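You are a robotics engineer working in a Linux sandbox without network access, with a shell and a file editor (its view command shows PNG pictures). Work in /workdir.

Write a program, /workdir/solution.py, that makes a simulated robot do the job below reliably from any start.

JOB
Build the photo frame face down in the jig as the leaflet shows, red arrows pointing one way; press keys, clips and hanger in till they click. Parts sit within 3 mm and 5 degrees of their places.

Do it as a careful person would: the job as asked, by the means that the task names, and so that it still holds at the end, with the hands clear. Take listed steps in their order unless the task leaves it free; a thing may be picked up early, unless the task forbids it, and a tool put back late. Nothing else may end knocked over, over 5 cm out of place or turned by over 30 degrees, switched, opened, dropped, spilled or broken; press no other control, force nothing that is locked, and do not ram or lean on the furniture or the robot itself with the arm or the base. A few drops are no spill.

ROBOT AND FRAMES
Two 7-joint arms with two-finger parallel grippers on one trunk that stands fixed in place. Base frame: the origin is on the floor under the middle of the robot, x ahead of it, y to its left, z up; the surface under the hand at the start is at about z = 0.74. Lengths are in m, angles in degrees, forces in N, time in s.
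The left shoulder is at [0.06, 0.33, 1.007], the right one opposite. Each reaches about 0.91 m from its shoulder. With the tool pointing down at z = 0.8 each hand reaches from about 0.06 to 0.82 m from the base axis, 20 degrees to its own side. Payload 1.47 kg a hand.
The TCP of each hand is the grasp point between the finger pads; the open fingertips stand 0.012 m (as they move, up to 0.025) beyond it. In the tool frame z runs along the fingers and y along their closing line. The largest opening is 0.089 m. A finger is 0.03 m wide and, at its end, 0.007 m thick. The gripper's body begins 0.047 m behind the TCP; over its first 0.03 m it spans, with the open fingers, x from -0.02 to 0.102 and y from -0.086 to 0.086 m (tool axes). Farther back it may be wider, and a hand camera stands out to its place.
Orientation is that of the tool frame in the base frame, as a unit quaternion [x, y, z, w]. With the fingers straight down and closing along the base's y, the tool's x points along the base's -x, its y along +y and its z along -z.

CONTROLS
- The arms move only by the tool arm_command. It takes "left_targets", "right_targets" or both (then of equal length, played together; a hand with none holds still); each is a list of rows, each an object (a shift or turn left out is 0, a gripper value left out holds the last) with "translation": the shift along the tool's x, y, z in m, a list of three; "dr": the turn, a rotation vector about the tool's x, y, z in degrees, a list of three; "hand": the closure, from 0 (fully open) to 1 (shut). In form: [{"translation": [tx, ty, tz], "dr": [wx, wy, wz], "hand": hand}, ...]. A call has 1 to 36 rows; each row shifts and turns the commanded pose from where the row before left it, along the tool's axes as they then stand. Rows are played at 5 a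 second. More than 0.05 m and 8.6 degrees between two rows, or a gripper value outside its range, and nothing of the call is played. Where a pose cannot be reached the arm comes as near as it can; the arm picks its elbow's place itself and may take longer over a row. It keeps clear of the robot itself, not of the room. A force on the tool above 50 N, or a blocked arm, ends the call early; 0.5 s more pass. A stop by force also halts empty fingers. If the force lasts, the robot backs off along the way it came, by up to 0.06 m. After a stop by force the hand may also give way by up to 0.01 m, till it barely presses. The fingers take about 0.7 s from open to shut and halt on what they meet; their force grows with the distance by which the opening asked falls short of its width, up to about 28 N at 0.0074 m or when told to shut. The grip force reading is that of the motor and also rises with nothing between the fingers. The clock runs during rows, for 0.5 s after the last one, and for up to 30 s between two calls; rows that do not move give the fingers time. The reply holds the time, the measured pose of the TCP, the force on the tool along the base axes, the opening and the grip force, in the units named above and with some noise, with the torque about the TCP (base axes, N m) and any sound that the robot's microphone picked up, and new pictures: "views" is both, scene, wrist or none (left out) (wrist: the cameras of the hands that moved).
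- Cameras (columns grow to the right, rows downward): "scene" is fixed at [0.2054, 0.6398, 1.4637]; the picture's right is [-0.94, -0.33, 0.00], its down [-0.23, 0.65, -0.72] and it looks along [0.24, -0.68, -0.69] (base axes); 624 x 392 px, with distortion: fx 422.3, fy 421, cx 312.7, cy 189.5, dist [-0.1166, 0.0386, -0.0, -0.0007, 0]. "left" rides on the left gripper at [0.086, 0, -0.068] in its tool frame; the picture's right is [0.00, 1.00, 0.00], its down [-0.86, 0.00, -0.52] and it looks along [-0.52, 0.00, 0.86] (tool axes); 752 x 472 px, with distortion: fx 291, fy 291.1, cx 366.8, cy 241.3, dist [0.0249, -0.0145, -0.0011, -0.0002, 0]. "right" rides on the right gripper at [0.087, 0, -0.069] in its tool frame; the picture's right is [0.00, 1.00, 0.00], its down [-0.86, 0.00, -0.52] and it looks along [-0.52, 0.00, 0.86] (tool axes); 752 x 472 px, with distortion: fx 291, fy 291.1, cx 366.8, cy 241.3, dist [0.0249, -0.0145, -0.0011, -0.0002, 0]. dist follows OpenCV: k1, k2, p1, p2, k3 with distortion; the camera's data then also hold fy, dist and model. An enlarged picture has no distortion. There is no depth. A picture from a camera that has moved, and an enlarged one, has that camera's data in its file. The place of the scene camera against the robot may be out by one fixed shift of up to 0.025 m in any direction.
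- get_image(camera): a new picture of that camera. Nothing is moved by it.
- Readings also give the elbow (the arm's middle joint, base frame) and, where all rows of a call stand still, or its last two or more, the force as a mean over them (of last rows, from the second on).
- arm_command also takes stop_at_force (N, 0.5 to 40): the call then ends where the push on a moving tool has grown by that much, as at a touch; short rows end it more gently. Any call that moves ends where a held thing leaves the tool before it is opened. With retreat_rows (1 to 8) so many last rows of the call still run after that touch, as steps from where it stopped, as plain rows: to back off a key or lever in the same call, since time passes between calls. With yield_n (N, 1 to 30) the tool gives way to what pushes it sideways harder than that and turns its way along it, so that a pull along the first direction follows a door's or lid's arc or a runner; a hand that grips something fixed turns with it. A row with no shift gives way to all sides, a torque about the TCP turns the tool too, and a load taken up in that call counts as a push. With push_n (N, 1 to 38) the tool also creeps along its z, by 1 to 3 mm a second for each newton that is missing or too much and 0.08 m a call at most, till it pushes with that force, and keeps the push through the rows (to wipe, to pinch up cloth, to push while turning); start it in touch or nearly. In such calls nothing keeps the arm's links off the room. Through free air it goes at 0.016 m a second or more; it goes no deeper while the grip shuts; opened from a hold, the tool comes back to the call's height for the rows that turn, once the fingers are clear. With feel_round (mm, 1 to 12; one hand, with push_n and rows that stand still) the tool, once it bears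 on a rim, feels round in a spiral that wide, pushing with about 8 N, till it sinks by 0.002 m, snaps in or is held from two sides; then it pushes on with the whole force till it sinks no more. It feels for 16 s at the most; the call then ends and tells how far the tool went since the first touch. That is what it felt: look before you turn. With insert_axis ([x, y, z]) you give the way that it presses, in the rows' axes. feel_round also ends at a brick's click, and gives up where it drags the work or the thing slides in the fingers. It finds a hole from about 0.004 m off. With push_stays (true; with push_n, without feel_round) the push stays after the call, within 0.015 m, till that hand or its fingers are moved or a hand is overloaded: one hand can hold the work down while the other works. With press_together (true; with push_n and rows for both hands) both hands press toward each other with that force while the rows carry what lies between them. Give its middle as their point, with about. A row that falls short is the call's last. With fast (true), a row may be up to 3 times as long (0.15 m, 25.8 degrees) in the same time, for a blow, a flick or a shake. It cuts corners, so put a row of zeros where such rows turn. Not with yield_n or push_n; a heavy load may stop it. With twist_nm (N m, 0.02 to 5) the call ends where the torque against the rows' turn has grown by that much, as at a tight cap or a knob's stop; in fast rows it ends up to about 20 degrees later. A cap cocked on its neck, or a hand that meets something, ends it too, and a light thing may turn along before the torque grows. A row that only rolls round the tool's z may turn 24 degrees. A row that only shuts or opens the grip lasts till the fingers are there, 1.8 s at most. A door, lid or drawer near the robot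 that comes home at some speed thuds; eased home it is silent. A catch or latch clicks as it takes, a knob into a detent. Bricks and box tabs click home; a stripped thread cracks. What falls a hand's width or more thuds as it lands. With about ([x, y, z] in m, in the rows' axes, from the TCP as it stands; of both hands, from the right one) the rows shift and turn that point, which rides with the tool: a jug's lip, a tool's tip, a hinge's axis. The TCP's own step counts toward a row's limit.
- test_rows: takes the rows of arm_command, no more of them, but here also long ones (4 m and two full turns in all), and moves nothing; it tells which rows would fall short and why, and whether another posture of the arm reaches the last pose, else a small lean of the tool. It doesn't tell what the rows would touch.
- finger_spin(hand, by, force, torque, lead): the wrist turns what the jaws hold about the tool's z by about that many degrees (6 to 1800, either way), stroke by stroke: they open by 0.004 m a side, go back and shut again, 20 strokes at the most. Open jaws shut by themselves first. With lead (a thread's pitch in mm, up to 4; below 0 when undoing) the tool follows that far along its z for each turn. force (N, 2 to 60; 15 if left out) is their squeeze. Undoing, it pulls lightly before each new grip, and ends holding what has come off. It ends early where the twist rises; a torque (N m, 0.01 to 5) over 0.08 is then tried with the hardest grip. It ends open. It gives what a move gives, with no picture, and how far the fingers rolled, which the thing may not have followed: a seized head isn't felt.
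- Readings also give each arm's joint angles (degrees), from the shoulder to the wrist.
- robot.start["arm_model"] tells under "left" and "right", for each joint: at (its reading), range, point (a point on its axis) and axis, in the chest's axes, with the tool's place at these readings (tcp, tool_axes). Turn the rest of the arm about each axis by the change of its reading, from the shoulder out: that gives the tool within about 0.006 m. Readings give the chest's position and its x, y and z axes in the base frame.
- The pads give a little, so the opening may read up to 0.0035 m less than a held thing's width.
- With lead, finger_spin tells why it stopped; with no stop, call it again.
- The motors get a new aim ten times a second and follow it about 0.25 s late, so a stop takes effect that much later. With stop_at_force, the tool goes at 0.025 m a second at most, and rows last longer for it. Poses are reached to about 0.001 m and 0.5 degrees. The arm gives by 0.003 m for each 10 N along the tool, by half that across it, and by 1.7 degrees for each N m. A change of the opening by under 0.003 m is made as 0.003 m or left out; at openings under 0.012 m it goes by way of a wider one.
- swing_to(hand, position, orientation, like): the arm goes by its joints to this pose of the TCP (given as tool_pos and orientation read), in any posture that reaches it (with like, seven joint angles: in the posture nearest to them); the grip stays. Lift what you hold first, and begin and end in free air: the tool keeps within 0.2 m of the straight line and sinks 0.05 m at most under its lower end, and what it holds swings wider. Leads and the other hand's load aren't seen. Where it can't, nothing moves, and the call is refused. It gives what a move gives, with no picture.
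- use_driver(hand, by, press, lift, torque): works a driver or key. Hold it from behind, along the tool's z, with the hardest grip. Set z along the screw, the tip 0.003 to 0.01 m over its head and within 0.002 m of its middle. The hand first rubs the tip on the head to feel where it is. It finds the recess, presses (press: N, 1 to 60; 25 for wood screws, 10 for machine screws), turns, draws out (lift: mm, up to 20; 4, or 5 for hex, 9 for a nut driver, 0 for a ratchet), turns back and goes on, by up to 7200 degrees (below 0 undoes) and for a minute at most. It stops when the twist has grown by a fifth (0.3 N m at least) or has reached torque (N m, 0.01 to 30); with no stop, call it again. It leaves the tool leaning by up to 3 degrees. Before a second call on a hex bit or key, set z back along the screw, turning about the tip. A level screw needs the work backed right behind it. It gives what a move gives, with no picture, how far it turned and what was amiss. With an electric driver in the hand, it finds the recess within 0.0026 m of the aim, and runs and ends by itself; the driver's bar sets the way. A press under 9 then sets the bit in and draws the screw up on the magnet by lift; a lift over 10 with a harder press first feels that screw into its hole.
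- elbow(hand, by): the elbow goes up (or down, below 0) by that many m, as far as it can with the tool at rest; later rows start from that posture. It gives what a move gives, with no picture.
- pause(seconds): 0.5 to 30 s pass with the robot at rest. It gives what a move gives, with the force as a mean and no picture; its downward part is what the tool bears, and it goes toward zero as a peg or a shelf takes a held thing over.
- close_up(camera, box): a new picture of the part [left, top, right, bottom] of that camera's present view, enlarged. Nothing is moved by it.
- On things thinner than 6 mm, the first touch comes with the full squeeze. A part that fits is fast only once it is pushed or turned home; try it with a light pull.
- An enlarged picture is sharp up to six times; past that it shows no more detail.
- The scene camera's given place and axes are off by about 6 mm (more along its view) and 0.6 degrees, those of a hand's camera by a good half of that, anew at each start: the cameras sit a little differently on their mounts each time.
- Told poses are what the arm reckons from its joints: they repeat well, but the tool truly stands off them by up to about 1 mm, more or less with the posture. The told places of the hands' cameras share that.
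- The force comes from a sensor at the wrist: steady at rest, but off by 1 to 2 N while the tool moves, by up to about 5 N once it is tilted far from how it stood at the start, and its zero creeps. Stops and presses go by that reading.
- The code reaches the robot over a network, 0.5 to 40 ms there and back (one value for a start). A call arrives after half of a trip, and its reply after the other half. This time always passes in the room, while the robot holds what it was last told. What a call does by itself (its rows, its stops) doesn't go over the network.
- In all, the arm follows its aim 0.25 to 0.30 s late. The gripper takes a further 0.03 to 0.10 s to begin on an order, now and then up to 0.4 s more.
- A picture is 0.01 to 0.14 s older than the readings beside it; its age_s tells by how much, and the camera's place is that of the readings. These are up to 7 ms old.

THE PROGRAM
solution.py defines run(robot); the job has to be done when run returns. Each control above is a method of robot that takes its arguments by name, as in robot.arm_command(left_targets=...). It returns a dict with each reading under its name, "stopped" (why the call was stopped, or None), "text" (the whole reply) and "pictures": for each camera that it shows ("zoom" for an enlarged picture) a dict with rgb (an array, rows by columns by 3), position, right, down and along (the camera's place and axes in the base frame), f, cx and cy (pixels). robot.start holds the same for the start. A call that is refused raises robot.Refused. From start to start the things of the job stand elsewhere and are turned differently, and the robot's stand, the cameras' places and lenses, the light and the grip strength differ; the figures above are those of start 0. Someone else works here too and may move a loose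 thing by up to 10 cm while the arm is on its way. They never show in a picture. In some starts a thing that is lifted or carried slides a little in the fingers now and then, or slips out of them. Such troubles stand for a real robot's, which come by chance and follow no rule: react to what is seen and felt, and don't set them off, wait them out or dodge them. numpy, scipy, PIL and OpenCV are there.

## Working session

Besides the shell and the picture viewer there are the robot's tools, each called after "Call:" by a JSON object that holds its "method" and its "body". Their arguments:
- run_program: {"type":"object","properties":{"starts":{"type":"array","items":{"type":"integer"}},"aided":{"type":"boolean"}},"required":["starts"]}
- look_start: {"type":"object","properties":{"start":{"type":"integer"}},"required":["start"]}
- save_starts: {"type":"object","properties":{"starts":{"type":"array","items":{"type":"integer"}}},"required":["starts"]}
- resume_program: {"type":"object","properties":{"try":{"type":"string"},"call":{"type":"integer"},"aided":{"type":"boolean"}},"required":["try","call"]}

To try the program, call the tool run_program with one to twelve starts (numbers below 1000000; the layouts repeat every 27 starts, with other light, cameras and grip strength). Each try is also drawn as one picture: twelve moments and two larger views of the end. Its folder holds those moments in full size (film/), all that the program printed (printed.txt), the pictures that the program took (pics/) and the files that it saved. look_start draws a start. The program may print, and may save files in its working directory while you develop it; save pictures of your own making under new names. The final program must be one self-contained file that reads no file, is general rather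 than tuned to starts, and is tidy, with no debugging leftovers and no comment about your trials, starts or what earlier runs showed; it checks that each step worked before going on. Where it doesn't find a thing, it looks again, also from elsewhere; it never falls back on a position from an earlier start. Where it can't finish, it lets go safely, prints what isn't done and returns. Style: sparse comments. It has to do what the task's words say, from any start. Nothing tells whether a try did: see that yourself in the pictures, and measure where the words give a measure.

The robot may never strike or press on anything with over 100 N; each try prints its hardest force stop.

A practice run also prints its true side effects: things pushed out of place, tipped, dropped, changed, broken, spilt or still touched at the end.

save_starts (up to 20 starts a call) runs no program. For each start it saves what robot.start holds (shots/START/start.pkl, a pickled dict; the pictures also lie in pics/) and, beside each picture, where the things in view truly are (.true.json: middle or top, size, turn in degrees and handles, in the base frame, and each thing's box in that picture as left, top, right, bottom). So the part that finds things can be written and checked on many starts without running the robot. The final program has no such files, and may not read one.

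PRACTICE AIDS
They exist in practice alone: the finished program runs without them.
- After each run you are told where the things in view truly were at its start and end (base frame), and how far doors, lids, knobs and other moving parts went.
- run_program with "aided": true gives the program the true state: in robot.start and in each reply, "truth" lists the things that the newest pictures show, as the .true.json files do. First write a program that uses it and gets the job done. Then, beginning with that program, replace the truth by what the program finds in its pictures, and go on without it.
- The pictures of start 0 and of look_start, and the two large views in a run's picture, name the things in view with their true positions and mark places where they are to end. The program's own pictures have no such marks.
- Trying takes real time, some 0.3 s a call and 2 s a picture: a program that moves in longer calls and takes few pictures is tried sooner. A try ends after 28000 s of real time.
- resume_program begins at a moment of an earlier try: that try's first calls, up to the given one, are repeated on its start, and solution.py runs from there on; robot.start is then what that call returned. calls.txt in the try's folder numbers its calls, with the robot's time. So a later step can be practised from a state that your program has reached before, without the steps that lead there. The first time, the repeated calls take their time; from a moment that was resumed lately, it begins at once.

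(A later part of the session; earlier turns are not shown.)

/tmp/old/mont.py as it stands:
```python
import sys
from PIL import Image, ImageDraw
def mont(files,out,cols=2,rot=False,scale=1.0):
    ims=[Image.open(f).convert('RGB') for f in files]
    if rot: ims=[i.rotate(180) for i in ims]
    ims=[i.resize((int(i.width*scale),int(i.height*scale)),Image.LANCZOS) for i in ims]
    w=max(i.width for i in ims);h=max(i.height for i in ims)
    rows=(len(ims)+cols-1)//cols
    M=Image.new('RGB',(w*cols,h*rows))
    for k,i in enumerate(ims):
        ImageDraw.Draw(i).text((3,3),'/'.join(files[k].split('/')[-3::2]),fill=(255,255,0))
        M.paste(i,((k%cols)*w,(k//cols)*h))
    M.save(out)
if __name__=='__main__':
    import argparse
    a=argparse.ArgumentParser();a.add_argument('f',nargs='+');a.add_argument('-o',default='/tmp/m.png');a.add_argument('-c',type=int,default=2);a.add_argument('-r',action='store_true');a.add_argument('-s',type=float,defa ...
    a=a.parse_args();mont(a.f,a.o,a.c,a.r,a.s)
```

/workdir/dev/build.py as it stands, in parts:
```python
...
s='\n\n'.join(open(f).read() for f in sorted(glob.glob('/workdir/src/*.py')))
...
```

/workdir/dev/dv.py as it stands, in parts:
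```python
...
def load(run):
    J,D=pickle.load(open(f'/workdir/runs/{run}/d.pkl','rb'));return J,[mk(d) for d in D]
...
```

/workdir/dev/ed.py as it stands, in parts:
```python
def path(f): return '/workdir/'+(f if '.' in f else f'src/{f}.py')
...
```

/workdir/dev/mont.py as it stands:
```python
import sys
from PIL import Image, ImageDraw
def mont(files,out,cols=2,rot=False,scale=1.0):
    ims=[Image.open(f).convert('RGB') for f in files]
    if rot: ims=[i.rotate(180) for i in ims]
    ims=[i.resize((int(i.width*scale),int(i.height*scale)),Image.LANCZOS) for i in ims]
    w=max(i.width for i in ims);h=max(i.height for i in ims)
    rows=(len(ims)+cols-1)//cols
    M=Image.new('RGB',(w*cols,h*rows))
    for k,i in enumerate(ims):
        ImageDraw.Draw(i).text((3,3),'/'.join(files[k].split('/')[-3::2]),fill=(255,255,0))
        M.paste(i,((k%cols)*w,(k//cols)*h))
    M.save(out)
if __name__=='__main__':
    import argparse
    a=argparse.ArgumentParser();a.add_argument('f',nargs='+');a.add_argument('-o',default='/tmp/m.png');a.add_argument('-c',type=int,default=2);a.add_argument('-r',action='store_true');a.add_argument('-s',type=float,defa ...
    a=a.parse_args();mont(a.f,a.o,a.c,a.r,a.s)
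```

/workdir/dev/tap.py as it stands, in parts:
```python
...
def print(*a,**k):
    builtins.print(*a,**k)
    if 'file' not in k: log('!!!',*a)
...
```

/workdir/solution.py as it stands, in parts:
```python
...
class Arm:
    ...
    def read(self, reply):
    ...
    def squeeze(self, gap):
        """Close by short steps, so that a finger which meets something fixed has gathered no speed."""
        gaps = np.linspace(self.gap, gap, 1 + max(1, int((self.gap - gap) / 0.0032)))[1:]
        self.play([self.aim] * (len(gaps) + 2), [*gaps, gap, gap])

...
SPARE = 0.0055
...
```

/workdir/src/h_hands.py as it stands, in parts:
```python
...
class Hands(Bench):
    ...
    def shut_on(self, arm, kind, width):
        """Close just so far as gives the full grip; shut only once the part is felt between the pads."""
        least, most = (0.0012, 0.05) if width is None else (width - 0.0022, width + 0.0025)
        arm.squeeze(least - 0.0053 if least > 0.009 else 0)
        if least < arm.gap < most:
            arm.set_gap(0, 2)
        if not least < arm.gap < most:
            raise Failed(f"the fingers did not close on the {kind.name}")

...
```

```bash
cd /workdir && python3 - <<'EOF'
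p='/workdir/src/h_hands.py';s=open(p).read()
old='''        arm.squeeze(least - 0.0053 if least > 0.009 else 0)
        if least < arm.gap < most:
'''
new='''        firm = least - 0.0053 if least > 0.009 else 0
        arm.squeeze(firm)
        if firm and least < arm.gap < most:
'''
assert s.count(old)==1;open(p,'w').write(s.replace(old,new))
EOF
python3 dev/build.py && python3 dev/lint.py; cp solution.py final_candidate_4.py; diff final_candidate_3.py solution.py; md5sum solution.py
```

```text
unused run
unused run
no attr set() | lines 2699 longest 120
772a773,777
>     def squeeze(self, gap):
>         """Close by short steps, so that a finger which meets something fixed has gathered no speed."""
>         gaps = np.linspace(self.gap, gap, 1 + max(1, int((self.gap - gap) / 0.0032)))[1:]
>         self.play([self.aim] * (len(gaps) + 2), [*gaps, gap, gap])
> 
1152a1158,1159
>     checks = [(T, boxes, gap) for T, boxes in scenes for gap in (grip.width + SPARE, grip.width)]
>     checks += [(T, boxes.only("fixtures"), max(grip.width - SPARE, 0)) for T, boxes in scenes[:1]]
1159,1160c1166
<                 if all(hand_room(boxes, T @ grasp.G, gap) > 0.0005
<                        for T, boxes in scenes for gap in (grasp.opening, grip.width)):
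---
>                 if all(hand_room(boxes, T @ grasp.G, gap) > 0.0005 for T, boxes, gap in checks):
1839c1845
<         arm.set_gap(0, 4)
---
>         """Close just so far as gives the full grip; shut only once the part is felt between the pads."""
1840a1847,1850
>         firm = least - 0.0053 if least > 0.009 else 0
>         arm.squeeze(firm)
>         if firm and least < arm.gap < most:
>             arm.set_gap(0, 2)
2358c2368
<                 drawer.set_gap(0, 4)
---
>                 drawer.squeeze(0)
1efaffdc4f43b10930d0812c4abb3a9c  solution.py
```

Call:
{"method": "run_program", "body": {"starts": [397,424,371,372,373,374,375,376,377,378,379,380]}}

```text
start 397: the program ran to its end; ended at 2441 s after 1361 calls; force stops 0; side effects: none; picture: runs/066_start397/film.png
truly, at the start (base frame, m): short frame rail middle [0.655, 0.255, 0.759], turned 0.0 degrees; long frame rail middle [0.655, 0.183, 0.759], turned 0.0 degrees; short frame rail middle [0.655, 0.327, 0.759], turned 0.0 degrees; long frame rail middle [0.655, 0.399, 0.759], turned 0.0 degrees; small glass pane middle [0.73, -0.197, 0.775], turned 0.0 degrees; mounted photo middle [0.6, -0.197, 0.775], turned 0.0 degrees; photo back middle [0.67, -0.352, 0.776], turned -90.0 degrees; bow tie key middle [0.478, 0.071, 0.755], turned 38.0 degrees; back clip middle [0.785, -0.105, 0.754], turned -67.0 degrees; bow tie key middle [0.694, 0.444, 0.755], turned 56.0 degrees; back clip middle [0.514, -0.323, 0.754], turned -123.0 degrees; bow tie key middle [0.451, 0.429, 0.745], turned -70.0 degrees; back clip middle [0.581, -0.372, 0.754], turned -20.0 degrees; bow tie key middle [0.539, 0.46, 0.746], turned -168.0 degrees; back clip middle [0.678, -0.293, 0.754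], turned -111.0 degrees; toothed brass hanger middle [0.495, -0.4, 0.753], turned 119.0 degrees
truly, at the end (base frame, m): short frame rail middle [0.733, 0.017, 0.768], turned -90.0 degrees; long frame rail middle [0.644, -0.047, 0.768], turned 180.0 degrees; short frame rail middle [0.555, 0.018, 0.768], turned 90.0 degrees; long frame rail middle [0.644, 0.081, 0.768], turned 0.0 degrees; small glass pane middle [0.645, 0.018, 0.771], turned 90.0 degrees; mounted photo middle [0.645, 0.017, 0.773], turned -90.0 degrees; photo back middle [0.643, 0.017, 0.776], turned -90.0 degrees; bow tie key middle [0.736, -0.05, 0.772], turned 89.0 degrees; back clip middle [0.644, 0.071, 0.78], turned -1.0 degrees; bow tie key middle [0.736, 0.084, 0.772], turned -1.0 degrees; back clip middle [0.723, 0.017, 0.78], turned -90.0 degrees; back clip middle [0.565, 0.018, 0.78], turned 90.0 degrees; bow tie key middle [0.552, 0.085, 0.772], turned 90.0 degrees; back clip middle [0.644, -0.037, 0.78], turned 180.0 degrees; toothed brass hanger middle [0.693, 0.017, 0.779], turned 90.0 degrees; keepsake button middle [0.483, 0.538, 0.75], turned -90.0 degrees
Looking again: the key was the wrong way up.
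The frame is built.

start 424: the program ran to its end; ended at 2701 s after 1458 calls; force stops 0; side effects: none; picture: runs/066_start424/film.png
truly, at the start (base frame, m): short frame rail middle [0.655, 0.255, 0.759], turned 0.0 degrees; long frame rail middle [0.655, 0.183, 0.759], turned 0.0 degrees; short frame rail middle [0.655, 0.327, 0.759], turned 0.0 degrees; long frame rail middle [0.655, 0.399, 0.759], turned 0.0 degrees; small glass pane middle [0.73, -0.197, 0.775], turned 0.0 degrees; mounted photo middle [0.6, -0.197, 0.775], turned 0.0 degrees; photo back middle [0.67, -0.352, 0.776], turned -90.0 degrees; bow tie key middle [0.478, 0.071, 0.755], turned 38.0 degrees; back clip middle [0.785, -0.105, 0.754], turned -67.0 degrees; bow tie key middle [0.694, 0.444, 0.755], turned 56.0 degrees; back clip middle [0.514, -0.323, 0.754], turned -123.0 degrees; bow tie key middle [0.451, 0.429, 0.745], turned -70.0 degrees; back clip middle [0.581, -0.372, 0.754], turned -20.0 degrees; bow tie key middle [0.539, 0.46, 0.746], turned -168.0 degrees; back clip middle [0.678, -0.293, 0.754], turned -111.0 degrees; toothed brass hanger middle [0.495, -0.4, 0.753], turned 119.0 degrees
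truly, at the end (base frame, m): short frame rail middle [0.734, 0.017, 0.768], turned -90.0 degrees; long frame rail middle [0.645, -0.047, 0.768], turned -180.0 degrees; short frame rail middle [0.556, 0.017, 0.768], turned 90.0 degrees; long frame rail middle [0.645, 0.082, 0.768], turned 0.0 degrees; mounted photo middle [0.644, 0.016, 0.773], turned -90.0 degrees; photo back middle [0.644, 0.017, 0.776], turned -89.0 degrees; bow tie key middle [0.738, -0.05, 0.772], turned 90.0 degrees; back clip middle [0.645, 0.072, 0.78], turned 0.0 degrees; bow tie key middle [0.737, 0.085, 0.772], turned 0.0 degrees; back clip middle [0.724, 0.017, 0.78], turned -89.0 degrees; bow tie key middle [0.553, -0.05, 0.772], turned 2.0 degrees; back clip middle [0.566, 0.017, 0.78], turned 90.0 degrees; bow tie key middle [0.553, 0.084, 0.772], turned -90.0 degrees; back clip middle [0.645, -0.037, 0.78], turned -180.0 degrees; toothed brass hanger middle [0.694, 0.017, 0.779], turned 90.0 degrees; keepsake button middle [0.483, 0.538, 0.75], turned -90.0 degrees
Looking again: the key was the wrong way up.
Looking again: the clip slipped out.
The frame is built.

start 371: the program ran to its end; ended at 2303 s after 1318 calls; force stops 0; side effects: none; picture: runs/066_start371/film.png
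truly, at the start (base frame, m): short frame rail middle [0.405, 0.205, 0.759], turned 0.0 degrees; long frame rail middle [0.405, 0.133, 0.759], turned 0.0 degrees; short frame rail middle [0.405, 0.277, 0.759], turned 0.0 degrees; long frame rail middle [0.475, 0.364, 0.759], turned -164.0 degrees; small glass pane middle [0.48, -0.247, 0.775], turned 0.0 degrees; mounted photo middle [0.35, -0.247, 0.775], turned 0.0 degrees; photo back middle [0.42, -0.402, 0.776], turned -90.0 degrees; bow tie key middle [0.32, 0.346, 0.755], turned -63.0 degrees; back clip middle [0.341, -0.472, 0.748], turned -92.0 degrees; bow tie key middle [0.189, 0.177, 0.745], turned -144.0 degrees; back clip middle [0.204, -0.068, 0.745], turned -58.0 degrees; bow tie key middle [0.296, 0.275, 0.755], turned -120.0 degrees; back clip middle [0.179, -0.433, 0.745], turned 69.0 degrees; bow tie key middle [0.444, 0.092, 0.755], turned -178.0 degrees; back clip middle [0.291, -0.399, 0.754], turned -143.0 degrees; toothed brass hanger middle [0.255, -0.412, 0.761], turned -90.0 degrees
truly, at the end (base frame, m): short frame rail middle [0.484, -0.031, 0.768], turned -90.0 degrees; long frame rail middle [0.395, -0.095, 0.768], turned 180.0 degrees; short frame rail middle [0.306, -0.031, 0.768], turned 90.0 degrees; long frame rail middle [0.395, 0.033, 0.768], turned 0.0 degrees; small glass pane middle [0.395, -0.031, 0.771], turned 90.0 degrees; mounted photo middle [0.395, -0.03, 0.773], turned -90.0 degrees; photo back middle [0.396, -0.032, 0.776], turned -91.0 degrees; bow tie key middle [0.303, 0.036, 0.772], turned -88.0 degrees; back clip middle [0.395, -0.085, 0.78], turned 180.0 degrees; bow tie key middle [0.303, -0.098, 0.772], turned 179.0 degrees; back clip middle [0.395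, 0.023, 0.78], turned 0.0 degrees; bow tie key middle [0.487, 0.036, 0.772], turned 0.0 degrees; back clip middle [0.316, -0.031, 0.78], turned 90.0 degrees; back clip middle [0.474, -0.031, 0.78], turned -90.0 degrees; toothed brass hanger middle [0.446, -0.032, 0.779], turned 90.0 degrees; keepsake button middle [0.233, 0.488, 0.75], turned -90.0 degrees
Looking again: the fingers did not close on the key.
Looking again: the key was the wrong way up.
The frame is built.

start 372: the program ran to its end; ended at 1897 s after 1089 calls; force stops 0; side effects: none; picture: runs/066_start372/film.png
truly, at the start (base frame, m): short frame rail middle [0.505, 0.205, 0.759], turned 0.0 degrees; long frame rail middle [0.505, 0.133, 0.759], turned 0.0 degrees; short frame rail middle [0.505, 0.277, 0.759], turned 0.0 degrees; long frame rail middle [0.477, 0.414, 0.752], turned -180.0 degrees; small glass pane middle [0.58, -0.247, 0.775], turned 0.0 degrees; mounted photo middle [0.45, -0.247, 0.775], turned 0.0 degrees; photo back middle [0.52, -0.402, 0.776], turned -90.0 degrees; bow tie key middle [0.322, 0.011, 0.755], turned 101.0 degrees; back clip middle [0.421, -0.336, 0.754], turned 32.0 degrees; bow tie key middle [0.305, 0.274, 0.746], turned 20.0 degrees; back clip middle [0.353, -0.173, 0.76], turned -8.0 degrees; bow tie key middle [0.349, 0.183, 0.755], turned -98.0 degrees; back clip middle [0.66, -0.315, 0.745], turned 118.0 degrees; bow tie key middle [0.63, 0.234, 0.755], turned 55.0 degrees; back clip middle [0.416, -0.452, 0.754], turned 34.0 degrees; toothed brass hanger middle [0.566, -0.151, 0.754], turned 5.0 degrees
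truly, at the end (base frame, m): short frame rail middle [0.585, -0.032, 0.768], turned -90.0 degrees; long frame rail middle [0.495, 0.032, 0.768], turned 0.0 degrees; short frame rail middle [0.407, -0.032, 0.768], turned 90.0 degrees; long frame rail middle [0.496, -0.096, 0.768], turned -180.0 degrees; small glass pane middle [0.497, -0.033, 0.771], turned -90.0 degrees; mounted photo middle [0.495, -0.032, 0.773], turned -90.0 degrees; photo back middle [0.497, -0.032, 0.776], turned -90.0 degrees; bow tie key middle [0.588, -0.099, 0.772], turned -90.0 degrees; back clip middle [0.495, 0.022, 0.78], turned 0.0 degrees; bow tie key middle [0.404, 0.035, 0.772], turned -87.0 degrees; back clip middle [0.496, -0.086, 0.78], turned -180.0 degrees; bow tie key middle [0.404, -0.1, 0.772], turned 1.0 degrees; back clip middle [0.575, -0.032, 0.78], turned -90.0 degrees; bow tie key middle [0.587, 0.035, 0.772], turned 0.0 degrees; back clip middle [0.417, -0.032, 0.78], turned 90.0 degrees; toothed brass hanger middle [0.547, -0.031, 0.779], turned -90.0 degrees
Looking again: the key has slid in the fingers.
Looking again: the fingers did not close on the clip.
The frame is built.

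start 373: the program ran to its end; ended at 2431 s after 1338 calls; force stops 0; side effects: none; picture: runs/066_start373/film.png
truly, at the start (base frame, m): short frame rail middle [0.655, 0.255, 0.759], turned 0.0 degrees; long frame rail middle [0.672, 0.177, 0.759], turned -16.0 degrees; short frame rail middle [0.655, 0.327, 0.759], turned 0.0 degrees; long frame rail middle [0.678, 0.4, 0.759], turned -6.0 degrees; small glass pane middle [0.73, -0.197, 0.775], turned 0.0 degrees; mounted photo middle [0.6, -0.197, 0.775], turned 0.0 degrees; photo back middle [0.67, -0.352, 0.776], turned -90.0 degrees; bow tie key middle [0.489, 0.36, 0.755], turned 80.0 degrees; back clip middle [0.54, -0.155, 0.754], turned 171.0 degrees; bow tie key middle [0.512, 0.166, 0.755], turned 27.0 degrees; back clip middle [0.458, -0.359, 0.75], turned -177.0 degrees; bow tie key middle [0.515, 0.46, 0.748], turned -163.0 degrees; back clip middle [0.441, -0.111, 0.745], turned 178.0 degrees; bow tie key middle [0.494, 0.216, 0.755], turned -7.0 degrees; toothed brass hanger middle [0.453, -0.059, 0.745], turned 81.0 degrees; keepsake button middle [0.483, 0.538, 0.75], turned -90.0 degrees
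truly, at the end (base frame, m): short frame rail middle [0.735, 0.018, 0.768], turned -90.0 degrees; long frame rail middle [0.646, -0.046, 0.768], turned -180.0 degrees; short frame rail middle [0.557, 0.018, 0.768], turned 90.0 degrees; long frame rail middle [0.646, 0.082, 0.768], turned 0.0 degrees; small glass pane middle [0.647, 0.019, 0.771], turned 90.0 degrees; mounted photo middle [0.646, 0.018, 0.773], turned -90.0 degrees; photo back middle [0.647, 0.019, 0.776], turned -90.0 degrees; bow tie key middle [0.738, 0.085, 0.772], turned 1.0 degrees; back clip middle [0.646, 0.072, 0.78], turned 0.0 degrees; bow tie key middle [0.738, -0.049, 0.772], turned 90.0 degrees; back clip middle [0.567, 0.018, 0.78], turned 90.0 degrees; bow tie key middle [0.554, 0.085, 0.772], turned -90.0 degrees; back clip middle [0.725, 0.018, 0.78], turned -90.0 degrees; bow tie key middle [0.554, -0.049, 0.772], turned -1.0 degrees; back clip middle [0.646, -0.036, 0.78], turned 180.0 degrees; toothed brass hanger middle [0.697, 0.019, 0.779], turned 90.0 degrees
Looking again: the key slipped out.
Looking again: the key was the wrong way up.
Looking again: the clip slipped out.
Looking again: the clip slipped out.
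The frame is built.

start 374: the program ran to its end; ended at 2702 s after 1500 calls; force stops 0; side effects: none; picture: runs/066_start374/film.png
truly, at the start (base frame, m): short frame rail middle [0.455, 0.155, 0.759], turned 0.0 degrees; long frame rail middle [0.245, 0.013, 0.75], turned 90.0 degrees; short frame rail middle [0.501, 0.226, 0.759], turned 16.0 degrees; long frame rail middle [0.455, 0.299, 0.759], turned 0.0 degrees; small glass pane middle [0.53, -0.297, 0.775], turned 0.0 degrees; mounted photo middle [0.4, -0.297, 0.775], turned 0.0 degrees; photo back middle [0.47, -0.452, 0.776], turned -90.0 degrees; bow tie key middle [0.255, 0.288, 0.746], turned -69.0 degrees; back clip middle [0.618, -0.354, 0.745], turned -157.0 degrees; bow tie key middle [0.394, 0.07, 0.755], turned -149.0 degrees; back clip middle [0.323, -0.373, 0.761], turned 100.0 degrees; bow tie key middle [0.583, 0.102, 0.755], turned 16.0 degrees; back clip middle [0.47, -0.267, 0.754], turned -151.0 degrees; bow tie key middle [0.456, 0.092, 0.755], turned -91.0 degrees; back clip middle [0.554, -0.39, 0.754], turned -101.0 degrees; toothed brass hanger middle [0.374, -0.399, 0.754], turned -53.0 degrees
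truly, at the end (base frame, m): short frame rail middle [0.525, -0.086, 0.768], turned -91.0 degrees; long frame rail middle [0.435, -0.149, 0.768], turned 179.0 degrees; short frame rail middle [0.346, -0.084, 0.768], turned 89.0 degrees; long frame rail middle [0.436, -0.02, 0.768], turned -1.0 degrees; photo back middle [0.435, -0.084, 0.776], turned -90.0 degrees; bow tie key middle [0.344, -0.017, 0.772], turned -91.0 degrees; back clip middle [0.515, -0.085, 0.78], turned -91.0 degrees; bow tie key middle [0.343, -0.151, 0.772], turned 180.0 degrees; back clip middle [0.436, -0.03, 0.78], turned -1.0 degrees; bow tie key middle [0.529, -0.019, 0.772], turned 1.0 degrees; back clip middle [0.435, -0.139, 0.78], turned 179.0 degrees; bow tie key middle [0.527, -0.153, 0.772], turned -92.0 degrees; back clip middle [0.356, -0.084, 0.78], turned 89.0 degrees; toothed brass hanger middle [0.485, -0.085, 0.779], turned 89.0 degrees
Looking again: the long rail slipped out.
Looking again: the long rail slipped out.
Looking again: the clip slipped out.
Looking again: the clip does not go in.
Looking again: the clip slipped out.
The frame is built.

start 375: the program ran to its end; ended at 2087 s after 1239 calls; force stops 0; side effects: none; picture: runs/066_start375/film.png
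truly, at the start (base frame, m): short frame rail middle [0.455, 0.105, 0.759], turned 0.0 degrees; long frame rail middle [0.503, 0.013, 0.759], turned -170.0 degrees; short frame rail middle [0.522, 0.184, 0.759], turned -176.0 degrees; long frame rail middle [0.585, 0.272, 0.759], turned 175.0 degrees; small glass pane middle [0.53, -0.347, 0.775], turned 0.0 degrees; mounted photo middle [0.4, -0.347, 0.775], turned 0.0 degrees; photo back middle [0.47, -0.502, 0.776], turned -90.0 degrees; bow tie key middle [0.25, 0.014, 0.745], turned -102.0 degrees; back clip middle [0.241, -0.484, 0.745], turned 88.0 degrees; bow tie key middle [0.337, 0.227, 0.755], turned 178.0 degrees; bow tie key middle [0.295, 0.014, 0.755], turned 97.0 degrees; back clip middle [0.308, -0.555, 0.754], turned 91.0 degrees; bow tie key middle [0.349, 0.191, 0.755], turned -40.0 degrees; back clip middle [0.285, -0.46, 0.754], turned 60.0 degrees; toothed brass hanger middle [0.582, -0.473, 0.754], turned -69.0 degrees; joining jig middle [0.445, -0.132, 0.76], turned -90.0 degrees
truly, at the end (base frame, m): short frame rail middle [0.535, -0.131, 0.768], turned -90.0 degrees; long frame rail middle [0.446, -0.195, 0.768], turned 180.0 degrees; short frame rail middle [0.357, -0.131, 0.768], turned 90.0 degrees; long frame rail middle [0.446, -0.067, 0.768], turned 0.0 degrees; small glass pane middle [0.446, -0.132, 0.771], turned -90.0 degrees; mounted photo middle [0.446, -0.13, 0.773], turned -90.0 degrees; photo back middle [0.447, -0.13, 0.776], turned -90.0 degrees; bow tie key middle [0.354, -0.064, 0.772], turned -90.0 degrees; back clip middle [0.525, -0.131, 0.78], turned -90.0 degrees; bow tie key middle [0.354, -0.198, 0.772], turned 0.0 degrees; back clip middle [0.446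, -0.185, 0.78], turned 180.0 degrees; bow tie key middle [0.538, -0.198, 0.772], turned 90.0 degrees; back clip middle [0.367, -0.131, 0.78], turned 90.0 degrees; bow tie key middle [0.538, -0.064, 0.772], turned -179.0 degrees; back clip middle [0.446, -0.077, 0.78], turned 0.0 degrees; toothed brass hanger middle [0.497, -0.13, 0.779], turned -90.0 degrees
Looking again: the key was the wrong way up.
The frame is built.

start 376: the program ran to its end; ended at 2084 s after 1227 calls; force stops 0; side effects: none; picture: runs/066_start376/film.png
truly, at the start (base frame, m): short frame rail middle [0.555, 0.155, 0.759], turned 0.0 degrees; long frame rail middle [0.555, 0.083, 0.759], turned 0.0 degrees; short frame rail middle [0.555, 0.227, 0.759], turned 0.0 degrees; long frame rail middle [0.592, 0.354, 0.759], turned 134.0 degrees; small glass pane middle [0.63, -0.297, 0.775], turned 0.0 degrees; mounted photo middle [0.5, -0.297, 0.775], turned 0.0 degrees; photo back middle [0.57, -0.452, 0.776], turned -90.0 degrees; bow tie key middle [0.402, 0.117, 0.755], turned 67.0 degrees; back clip middle [0.334, -0.212, 0.745], turned -176.0 degrees; bow tie key middle [0.47, 0.281, 0.755], turned -1.0 degrees; back clip middle [0.357, -0.453, 0.745], turned -155.0 degrees; bow tie key middle [0.355, 0.147, 0.746], turned -127.0 degrees; back clip middle [0.368, -0.344, 0.754], turned 24.0 degrees; bow tie key middle [0.357, 0.362, 0.745], turned -105.0 degrees; back clip middle [0.445, -0.37, 0.754], turned -111.0 degrees; toothed brass hanger middle [0.483, -0.46, 0.754], turned 81.0 degrees
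truly, at the end (base frame, m): short frame rail middle [0.635, -0.082, 0.768], turned -90.0 degrees; long frame rail middle [0.546, -0.146, 0.768], turned -180.0 degrees; short frame rail middle [0.457, -0.082, 0.768], turned 90.0 degrees; long frame rail middle [0.546, -0.018, 0.768], turned 0.0 degrees; small glass pane middle [0.547, -0.083, 0.771], turned 90.0 degrees; mounted photo middle [0.546, -0.081, 0.773], turned -90.0 degrees; photo back middle [0.547, -0.082, 0.776], turned -90.0 degrees; bow tie key middle [0.638, -0.149, 0.772], turned 90.0 degrees; back clip middle [0.546, -0.136, 0.78], turned -179.0 degrees; bow tie key middle [0.638, -0.015, 0.772], turned 0.0 degrees; back clip middle [0.467, -0.082, 0.78], turned 90.0 degrees; bow tie key middle [0.454, -0.149, 0.772], turned -179.0 degrees; back clip middle [0.625, -0.082, 0.78], turned -90.0 degrees; bow tie key middle [0.454, -0.015, 0.772], turned 91.0 degrees; back clip middle [0.546, -0.028, 0.78], turned 0.0 degrees; toothed brass hanger middle [0.597, -0.082, 0.779], turned -90.0 degrees
Looking again: the key was the wrong way up.
The frame is built.

start 377: the program ran to its end; ended at 2151 s after 1223 calls; force stops 0; side effects: none; picture: runs/066_start377/film.png
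truly, at the start (base frame, m): short frame rail middle [0.555, 0.155, 0.759], turned 0.0 degrees; long frame rail middle [0.555, 0.083, 0.759], turned 0.0 degrees; short frame rail middle [0.604, 0.246, 0.759], turned -162.0 degrees; long frame rail middle [0.508, 0.366, 0.755], turned 167.0 degrees; small glass pane middle [0.63, -0.297, 0.775], turned 0.0 degrees; mounted photo middle [0.5, -0.297, 0.775], turned 0.0 degrees; photo back middle [0.57, -0.452, 0.776], turned -90.0 degrees; bow tie key middle [0.381, 0.108, 0.755], turned -83.0 degrees; back clip middle [0.614, -0.209, 0.754], turned -71.0 degrees; bow tie key middle [0.495, 0.27, 0.755], turned 22.0 degrees; back clip middle [0.44, -0.267, 0.754], turned 162.0 degrees; bow tie key middle [0.354, 0.327, 0.746], turned 151.0 degrees; back clip middle [0.342, -0.433, 0.745], turned 159.0 degrees; bow tie key middle [0.451, 0.253, 0.755], turned 98.0 degrees; back clip middle [0.376, -0.066, 0.754], turned -6.0 degrees; toothed brass hanger middle [0.353, -0.246, 0.744], turned 66.0 degrees
truly, at the end (base frame, m): short frame rail middle [0.634, -0.081, 0.768], turned -90.0 degrees; long frame rail middle [0.544, -0.017, 0.768], turned 0.0 degrees; short frame rail middle [0.455, -0.082, 0.768], turned 90.0 degrees; long frame rail middle [0.544, -0.146, 0.768], turned -180.0 degrees; small glass pane middle [0.545, -0.08, 0.771], turned 90.0 degrees; mounted photo middle [0.545, -0.081, 0.773], turned -90.0 degrees; photo back middle [0.546, -0.08, 0.776], turned -90.0 degrees; bow tie key middle [0.637, -0.148, 0.772], turned -89.0 degrees; back clip middle [0.544, -0.136, 0.78], turned 180.0 degrees; bow tie key middle [0.636, -0.014, 0.772], turned 1.0 degrees; back clip middle [0.624, -0.081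, 0.78], turned -90.0 degrees; bow tie key middle [0.452, -0.015, 0.772], turned 90.0 degrees; back clip middle [0.465, -0.082, 0.78], turned 90.0 degrees; bow tie key middle [0.452, -0.149, 0.772], turned -1.0 degrees; back clip middle [0.544, -0.027, 0.78], turned 0.0 degrees; toothed brass hanger middle [0.596, -0.08, 0.779], turned 91.0 degrees
Looking again: the clip slipped out.
The frame is built.

start 378: the program ran to its end; ended at 1819 s after 1047 calls; force stops 0; side effects: none; picture: runs/066_start378/film.png
truly, at the start (base frame, m): short frame rail middle [0.555, 0.155, 0.759], turned 0.0 degrees; long frame rail middle [0.555, 0.083, 0.759], turned 0.0 degrees; short frame rail middle [0.555, 0.227, 0.759], turned 0.0 degrees; long frame rail middle [0.555, 0.299, 0.759], turned 0.0 degrees; small glass pane middle [0.63, -0.297, 0.775], turned 0.0 degrees; mounted photo middle [0.5, -0.297, 0.775], turned 0.0 degrees; photo back middle [0.57, -0.452, 0.776], turned -90.0 degrees; bow tie key middle [0.511, 0.342, 0.755], turned -149.0 degrees; back clip middle [0.334, 0.028, 0.745], turned 136.0 degrees; bow tie key middle [0.377, 0.052, 0.755], turned 133.0 degrees; back clip middle [0.334, -0.396, 0.745], turned -170.0 degrees; bow tie key middle [0.379, 0.261, 0.755], turned -180.0 degrees; back clip middle [0.426, -0.48, 0.754], turned 168.0 degrees; bow tie key middle [0.407, 0.323, 0.755], turned -90.0 degrees; back clip middle [0.485, -0.458, 0.754], turned -148.0 degrees; toothed brass hanger middle [0.663, -0.413, 0.754], turned 42.0 degrees
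truly, at the end (base frame, m): short frame rail middle [0.635, -0.081, 0.768], turned -90.0 degrees; long frame rail middle [0.546, -0.146, 0.768], turned -180.0 degrees; short frame rail middle [0.456, -0.082, 0.768], turned 90.0 degrees; long frame rail middle [0.545, -0.018, 0.768], turned 0.0 degrees; small glass pane middle [0.546, -0.083, 0.771], turned 90.0 degrees; mounted photo middle [0.545, -0.081, 0.773], turned -90.0 degrees; photo back middle [0.546, -0.083, 0.776], turned -90.0 degrees; bow tie key middle [0.453, -0.015, 0.772], turned 89.0 degrees; back clip middle [0.545, -0.136, 0.78], turned -179.0 degrees; bow tie key middle [0.638, -0.148, 0.772], turned 91.0 degrees; back clip middle [0.545, -0.028, 0.78], turned 0.0 degrees; bow tie key middle [0.637, -0.014, 0.772], turned 1.0 degrees; back clip middle [0.466, -0.082, 0.78], turned 90.0 degrees; bow tie key middle [0.454, -0.149, 0.772], turned 0.0 degrees; back clip middle [0.625, -0.081, 0.78], turned -90.0 degrees; toothed brass hanger middle [0.596, -0.083, 0.779], turned 90.0 degrees
Looking again: the fingers met something on their way.
The frame is built.

start 379: the program ran to its end; ended at 1885 s after 1091 calls; force stops 0; side effects: none; picture: runs/066_start379/film.png
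truly, at the start (base frame, m): short frame rail middle [0.505, 0.205, 0.759], turned 0.0 degrees; long frame rail middle [0.295, 0.081, 0.75], turned 90.0 degrees; short frame rail middle [0.505, 0.277, 0.759], turned 0.0 degrees; long frame rail middle [0.505, 0.349, 0.759], turned 0.0 degrees; small glass pane middle [0.58, -0.247, 0.775], turned 0.0 degrees; mounted photo middle [0.45, -0.247, 0.775], turned 0.0 degrees; photo back middle [0.52, -0.402, 0.776], turned -90.0 degrees; bow tie key middle [0.396, 0.255, 0.755], turned -106.0 degrees; back clip middle [0.292, -0.157, 0.745], turned -178.0 degrees; bow tie key middle [0.347, 0.412, 0.746], turned 49.0 degrees; back clip middle [0.614, -0.419, 0.754], turned 125.0 degrees; bow tie key middle [0.328, 0.291, 0.755], turned 20.0 degrees; back clip middle [0.608, -0.393, 0.754], turned -77.0 degrees; bow tie key middle [0.594, 0.395, 0.755], turned -54.0 degrees; back clip middle [0.574, -0.16, 0.754], turned 130.0 degrees; toothed brass hanger middle [0.513, -0.48, 0.748], turned 124.0 degrees
truly, at the end (base frame, m): short frame rail middle [0.585, -0.032, 0.768], turned -90.0 degrees; long frame rail middle [0.496, -0.097, 0.768], turned -180.0 degrees; short frame rail middle [0.407, -0.032, 0.768], turned 90.0 degrees; long frame rail middle [0.496, 0.031, 0.768], turned 0.0 degrees; small glass pane middle [0.497, -0.032, 0.771], turned 90.0 degrees; mounted photo middle [0.495, -0.032, 0.773], turned -90.0 degrees; photo back middle [0.497, -0.033, 0.776], turned -90.0 degrees; back clip middle [0.496, 0.021, 0.78], turned 0.0 degrees; bow tie key middle [0.404, 0.035, 0.772], turned 91.0 degrees; back clip middle [0.417, -0.032, 0.78], turned 90.0 degrees; bow tie key middle [0.404, -0.1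, 0.772], turned -180.0 degrees; back clip middle [0.575, -0.033, 0.78], turned -90.0 degrees; bow tie key middle [0.588, 0.035, 0.772], turned 180.0 degrees; back clip middle [0.496, -0.087, 0.78], turned 180.0 degrees; toothed brass hanger middle [0.547, -0.033, 0.779], turned 90.0 degrees; keepsake button middle [0.333, 0.488, 0.75], turned -90.0 degrees
Looking again: the fingers met something on their way.
The frame is built.

start 380: the program ran to its end; ended at 2326 s after 1301 calls; force stops 0; side effects: none; picture: runs/066_start380/film.png
truly, at the start (base frame, m): short frame rail middle [0.455, 0.155, 0.759], turned 0.0 degrees; long frame rail middle [0.455, 0.083, 0.759], turned 0.0 degrees; short frame rail middle [0.52, 0.218, 0.759], turned 173.0 degrees; long frame rail middle [0.412, 0.364, 0.759], turned 130.0 degrees; small glass pane middle [0.53, -0.297, 0.775], turned 0.0 degrees; mounted photo middle [0.4, -0.297, 0.775], turned 0.0 degrees; photo back middle [0.47, -0.452, 0.776], turned -90.0 degrees; bow tie key middle [0.336, 0.136, 0.755], turned -129.0 degrees; back clip middle [0.258, -0.034, 0.746], turned -180.0 degrees; bow tie key middle [0.267, 0.36, 0.745], turned -9.0 degrees; back clip middle [0.37, -0.451, 0.754], turned -58.0 degrees; bow tie key middle [0.253, 0.267, 0.746], turned 113.0 degrees; back clip middle [0.434, -0.208, 0.754], turned -96.0 degrees; bow tie key middle [0.337, 0.238, 0.755], turned 15.0 degrees; back clip middle [0.301, -0.452, 0.764], turned 20.0 degrees; toothed brass hanger middle [0.247, -0.205, 0.744], turned -125.0 degrees
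truly, at the end (base frame, m): short frame rail middle [0.534, -0.081, 0.768], turned -90.0 degrees; long frame rail middle [0.445, -0.146, 0.768], turned -180.0 degrees; short frame rail middle [0.355, -0.082, 0.768], turned 90.0 degrees; long frame rail middle [0.444, -0.018, 0.768], turned 0.0 degrees; small glass pane middle [0.444, -0.083, 0.771], turned 90.0 degrees; mounted photo middle [0.445, -0.082, 0.773], turned -90.0 degrees; photo back middle [0.444, -0.081, 0.776], turned -90.0 degrees; bow tie key middle [0.537, -0.148, 0.772], turned -90.0 degrees; back clip middle [0.444, -0.028, 0.78], turned 0.0 degrees; bow tie key middle [0.352, -0.015, 0.772], turned 90.0 degrees; back clip middle [0.524, -0.081, 0.78], turned -90.0 degrees; bow tie key middle [0.353, -0.149, 0.772], turned -180.0 degrees; back clip middle [0.445, -0.136, 0.78], turned -180.0 degrees; bow tie key middle [0.536, -0.014, 0.772], turned -179.0 degrees; back clip middle [0.365, -0.082, 0.78], turned 90.0 degrees; toothed brass hanger middle [0.494, -0.081, 0.779], turned 90.0 degrees
Looking again: the key was the wrong way up.
The frame is built.
```

```bash
cd /workdir && md5sum solution.py final_candidate_4.py runs/066_start397/solution.py
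F=""; for s in 397 371 379; do F="$F $(ls runs/066_start$s/pics/*zoom.png | sort -V | tail -2)"; done; python3 dev/mont.py -o /tmp/m.png -c 2 -s 1 $F
python3 - <<'EOF'
import json,glob,os,subprocess
import numpy as np
out=[]
for s in (374,424):
    d=f'runs/066_start{s}'
    pics=sorted([f for f in glob.glob(d+'/pics/*.json') if not os.path.basename(f).startswith('000')], key=lambda s:int(os.path.basename(s).split('_')[0]))
    for f in pics:
        j=json.load(open(f))
        if j['position'][2]>1.0 and 'zoom' in f: print(s,os.path.basename(f),np.round(j['position'],2),int(j['f']))
EOF
```

```text
1efaffdc4f43b10930d0812c4abb3a9c  solution.py
1efaffdc4f43b10930d0812c4abb3a9c  final_candidate_4.py
1efaffdc4f43b10930d0812c4abb3a9c  runs/066_start397/solution.py
374 052_zoom.json [0.44 0.19 1.09] 534
374 056_zoom.json [0.45 0.15 1.05] 530
374 063_zoom.json [0.5  0.22 1.05] 529
374 070_zoom.json [0.6  0.26 1.08] 534
374 076_zoom.json [0.26 0.18 1.08] 532
374 080_zoom.json [0.24 0.01 1.04] 529
374 093_zoom.json [ 0.53 -0.3   1.07] 636
374 096_zoom.json [ 0.42 -0.43  1.02] 635
374 100_zoom.json [ 0.4  -0.3   1.07] 635
374 103_zoom.json [ 0.29 -0.43  1.02] 631
374 107_zoom.json [ 0.47 -0.45  1.07] 635
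374 112_zoom.json [ 0.32 -0.53  1.02] 637
374 118_zoom.json [0.34 0.17 1.08] 534
374 147_zoom.json [0.46 0.01 1.08] 531
374 249_zoom.json [ 0.44 -0.02  1.05] 488
374 252_zoom.json [ 0.28 -0.03  1.  ] 487
374 275_zoom.json [ 0.45 -0.02  1.06] 489
374 278_zoom.json [ 0.43 -0.19  1.01] 489
374 395_zoom.json [ 0.45 -0.08  1.08] 600
374 398_zoom.json [ 0.41 -0.25  1.02] 603
374 670_zoom.json [ 0.42 -0.08  1.14] 500
374 675_zoom.json [ 0.24 -0.07  1.09] 502
374 738_zoom.json [ 0.44 -0.07  1.12] 500
374 743_zoom.json [ 0.27 -0.07  1.06] 503
374 791_zoom.json [ 0.44 -0.07  1.11] 498
374 796_zoom.json [ 0.26 -0.06  1.06] 502
374 839_zoom.json [ 0.33 -0.31  1.09] 533
374 907_zoom.json [ 0.36 -0.11  1.09] 533
374 912_zoom.json [ 0.37 -0.52  1.09] 532
374 943_zoom.json [ 0.58 -0.18  1.09] 531
374 946_zoom.json [ 0.62 -0.4   1.09] 533
374 1419_zoom.json [ 0.52 -0.21  1.09] 534
374 1569_zoom.json [ 0.44 -0.08  1.08] 602
374 1572_zoom.json [ 0.4  -0.25  1.02] 607
424 045_zoom.json [0.64 0.29 1.09] 537
424 049_zoom.json [0.65 0.18 1.06] 531
424 052_zoom.json [0.5  0.09 1.  ] 532
424 056_zoom.json [0.65 0.33 1.06] 531
424 059_zoom.json [0.53 0.21 1.  ] 532
424 063_zoom.json [0.63 0.4  1.06] 533
424 066_zoom.json [0.52 0.26 1.  ] 532
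424 075_zoom.json [ 0.73 -0.2   1.07] 636
424 078_zoom.json [ 0.64 -0.35  1.02] 636
424 082_zoom.json [ 0.6  -0.2   1.07] 636
424 085_zoom.json [ 0.51 -0.35  1.02] 636
424 089_zoom.json [ 0.67 -0.36  1.07] 636
424 092_zoom.json [ 0.55 -0.47  1.02] 635
424 097_zoom.json [0.55 0.27 1.09] 535
424 113_zoom.json [0.65 0.11 1.09] 533
424 144_zoom.json [0.5  0.46 1.09] 537
424 326_zoom.json [0.64 0.02 1.08] 607
424 329_zoom.json [ 0.48 -0.03  1.02] 604
424 758_zoom.json [0.59 0.22 1.07] 504
424 761_zoom.json [0.72 0.07 1.12] 502
424 828_zoom.json [0.65 0.   1.13] 507
424 831_zoom.json [ 0.6  -0.17  1.07] 506
424 886_zoom.json [0.66 0.02 1.14] 504
424 889_zoom.json [0.61 0.2  1.08] 506
424 927_zoom.json [ 0.54 -0.22  1.09] 533
424 972_zoom.json [ 0.55 -0.01  1.09] 532
424 975_zoom.json [ 0.57 -0.42  1.09] 533
424 1525_zoom.json [0.65 0.02 1.08] 605
424 1528_zoom.json [ 0.49 -0.03  1.03] 609
```

View /tmp/m.png

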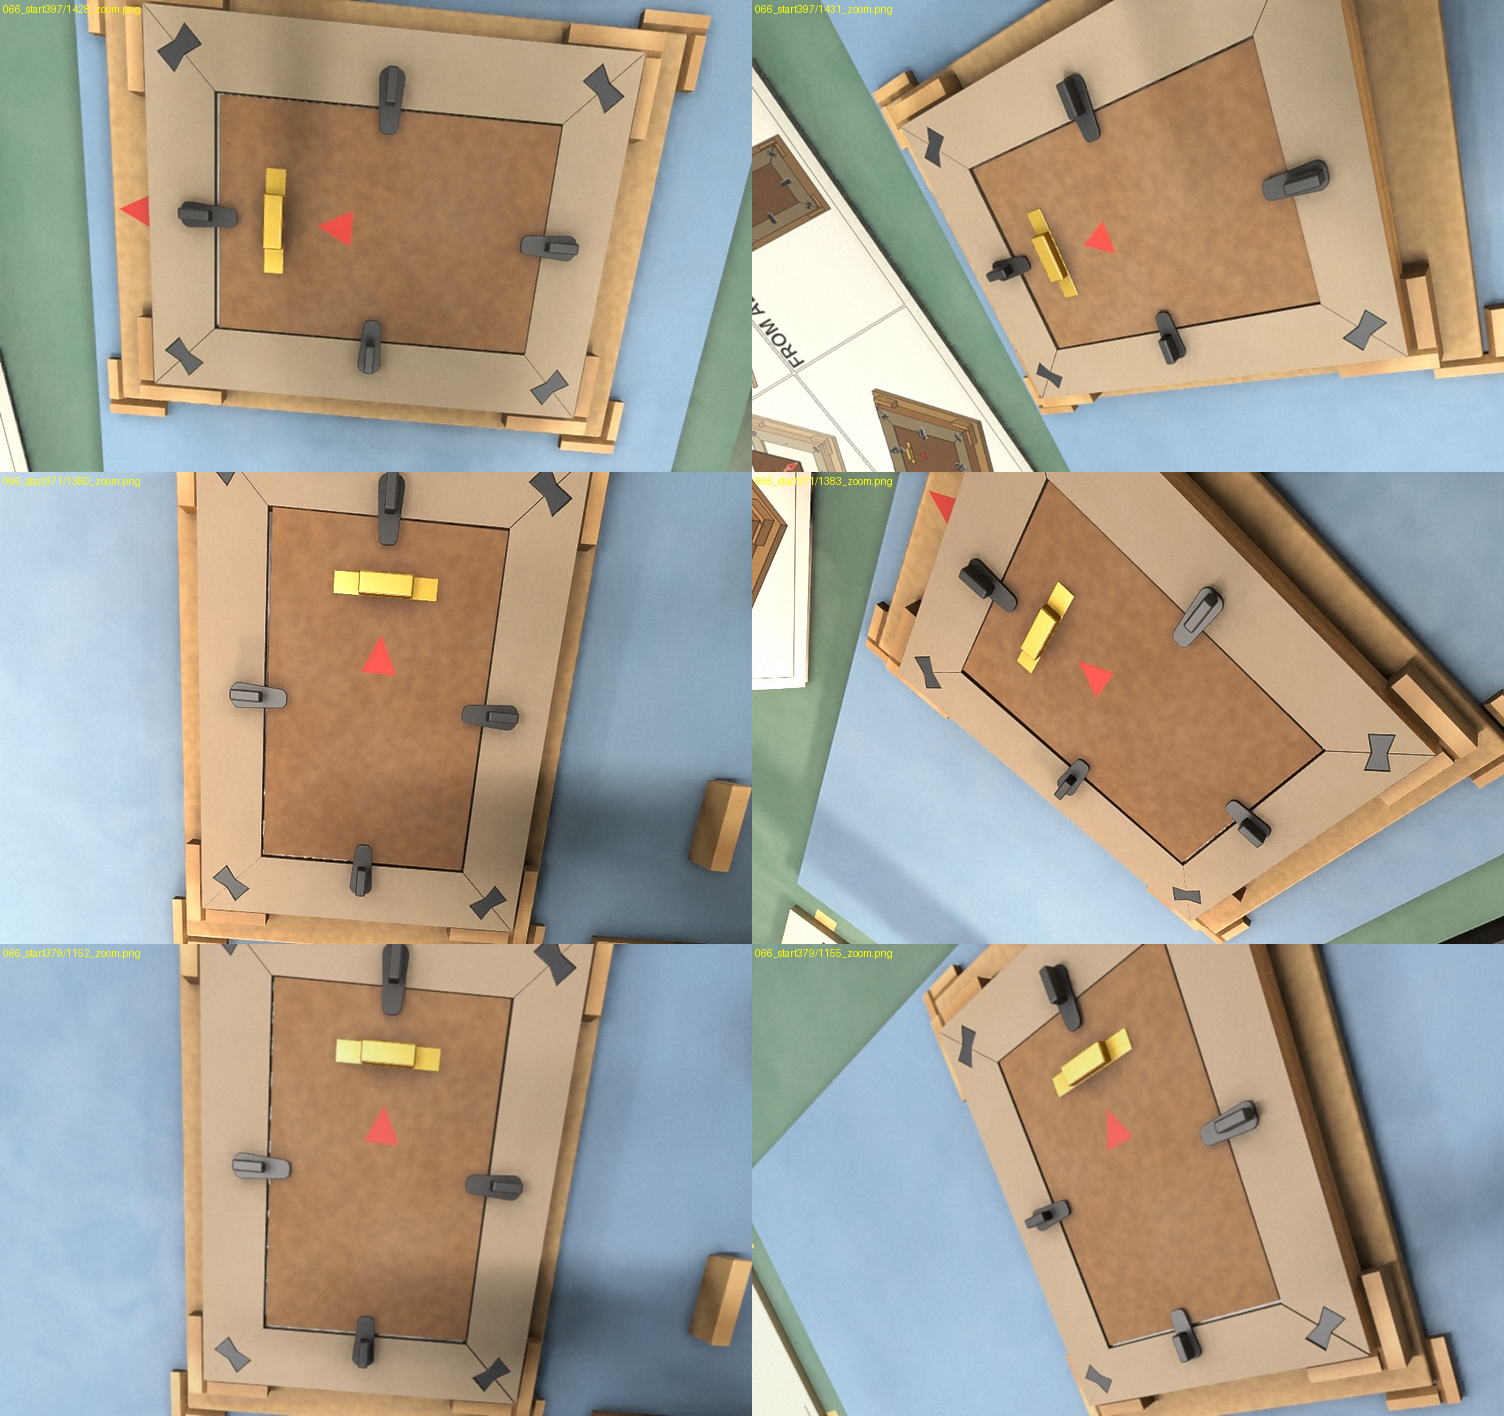

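```bash
cd /workdir && A=runs/066_start374/pics; B=runs/066_start424/pics; python3 dev/mont.py -o /tmp/m.png -c 3 -s 0.68 $A/670_zoom.png $A/738_zoom.png $A/791_zoom.png $A/796_zoom.png $A/1569_zoom.png $A/1572_zoom.png $B/758_zoom.png $B/828_zoom.png $B/886_zoom.png $B/889_zoom.png $B/1525_zoom.png $B/1528_zoom.png
grep -n -i -E "open\(|pickle|import |start [0-9]|run0|trial|debug|truth" solution.py; grep -n "print(" solution.py; grep -n "^\s*#" solution.py
```

```text
2:import copy
3:import functools
4:import itertools
6:import cv2
7:import numpy as np
8:from scipy.spatial import ConvexHull
9:from scipy.spatial.distance import cdist
10:from scipy.spatial.transform import Rotation
2661:                print(f"Looking again: {trouble}.")
2676:                print(f"While standing clear: {trouble}.")
2696:        print(f"Stopped: {trouble}.")
2699:    print("Not done: " + ", ".join(missing) + "." if missing else "The frame is built.")
28:# ---------------------------------------------------------------- geometry
120:# ---------------------------------------------------------------- pictures and model fitting
386:# ---------------------------------------------------------------- gripper and obstacles
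526:# ---------------------------------------------------------------- one arm
597:    # ---- kinematics
713:    # ---- motion
801:        # Under load the arm gives away from its shoulder; the slanted aim makes up for that.
871:    # ---- its camera
953:# ---------------------------------------------------------------- the kit (sizes in mm)
1083:# Places in the jig's frame (on the mat under its middle, x along its arrow), in the leaflet's order.
1113:# ---------------------------------------------------------------- ways to hold a part
1208:# ---------------------------------------------------------------- finding things in pictures
1468:# ---------------------------------------------------------------- the bench, and looking at it
1516:                # An arm that is folded up close to the trunk has to reach out first.
1563:    # ---- the jig
1645:    # ---- views
1689:    # ---- finding parts
1813:# ---------------------------------------------------------------- taking, passing and putting down
2046:    # ---- choosing how to take a part
2066:        # A key is so low that both hands grip it firmly only if their fingertips come close.
2107:# ---------------------------------------------------------------- building the frame
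2203:    # ---- rails
2231:    # ---- keys, clips and hanger
2267:            # The hole lies where the camera's line of sight meets the height that was felt.
2287:            # Only a key's lower end slips readily into the slot.
2394:    # ---- glass, photo and back
2536:    # ---- the leaflet's steps
2598:            # A fallen rail comes first, as it may lie on the others; of small parts the tumbled come last.
```

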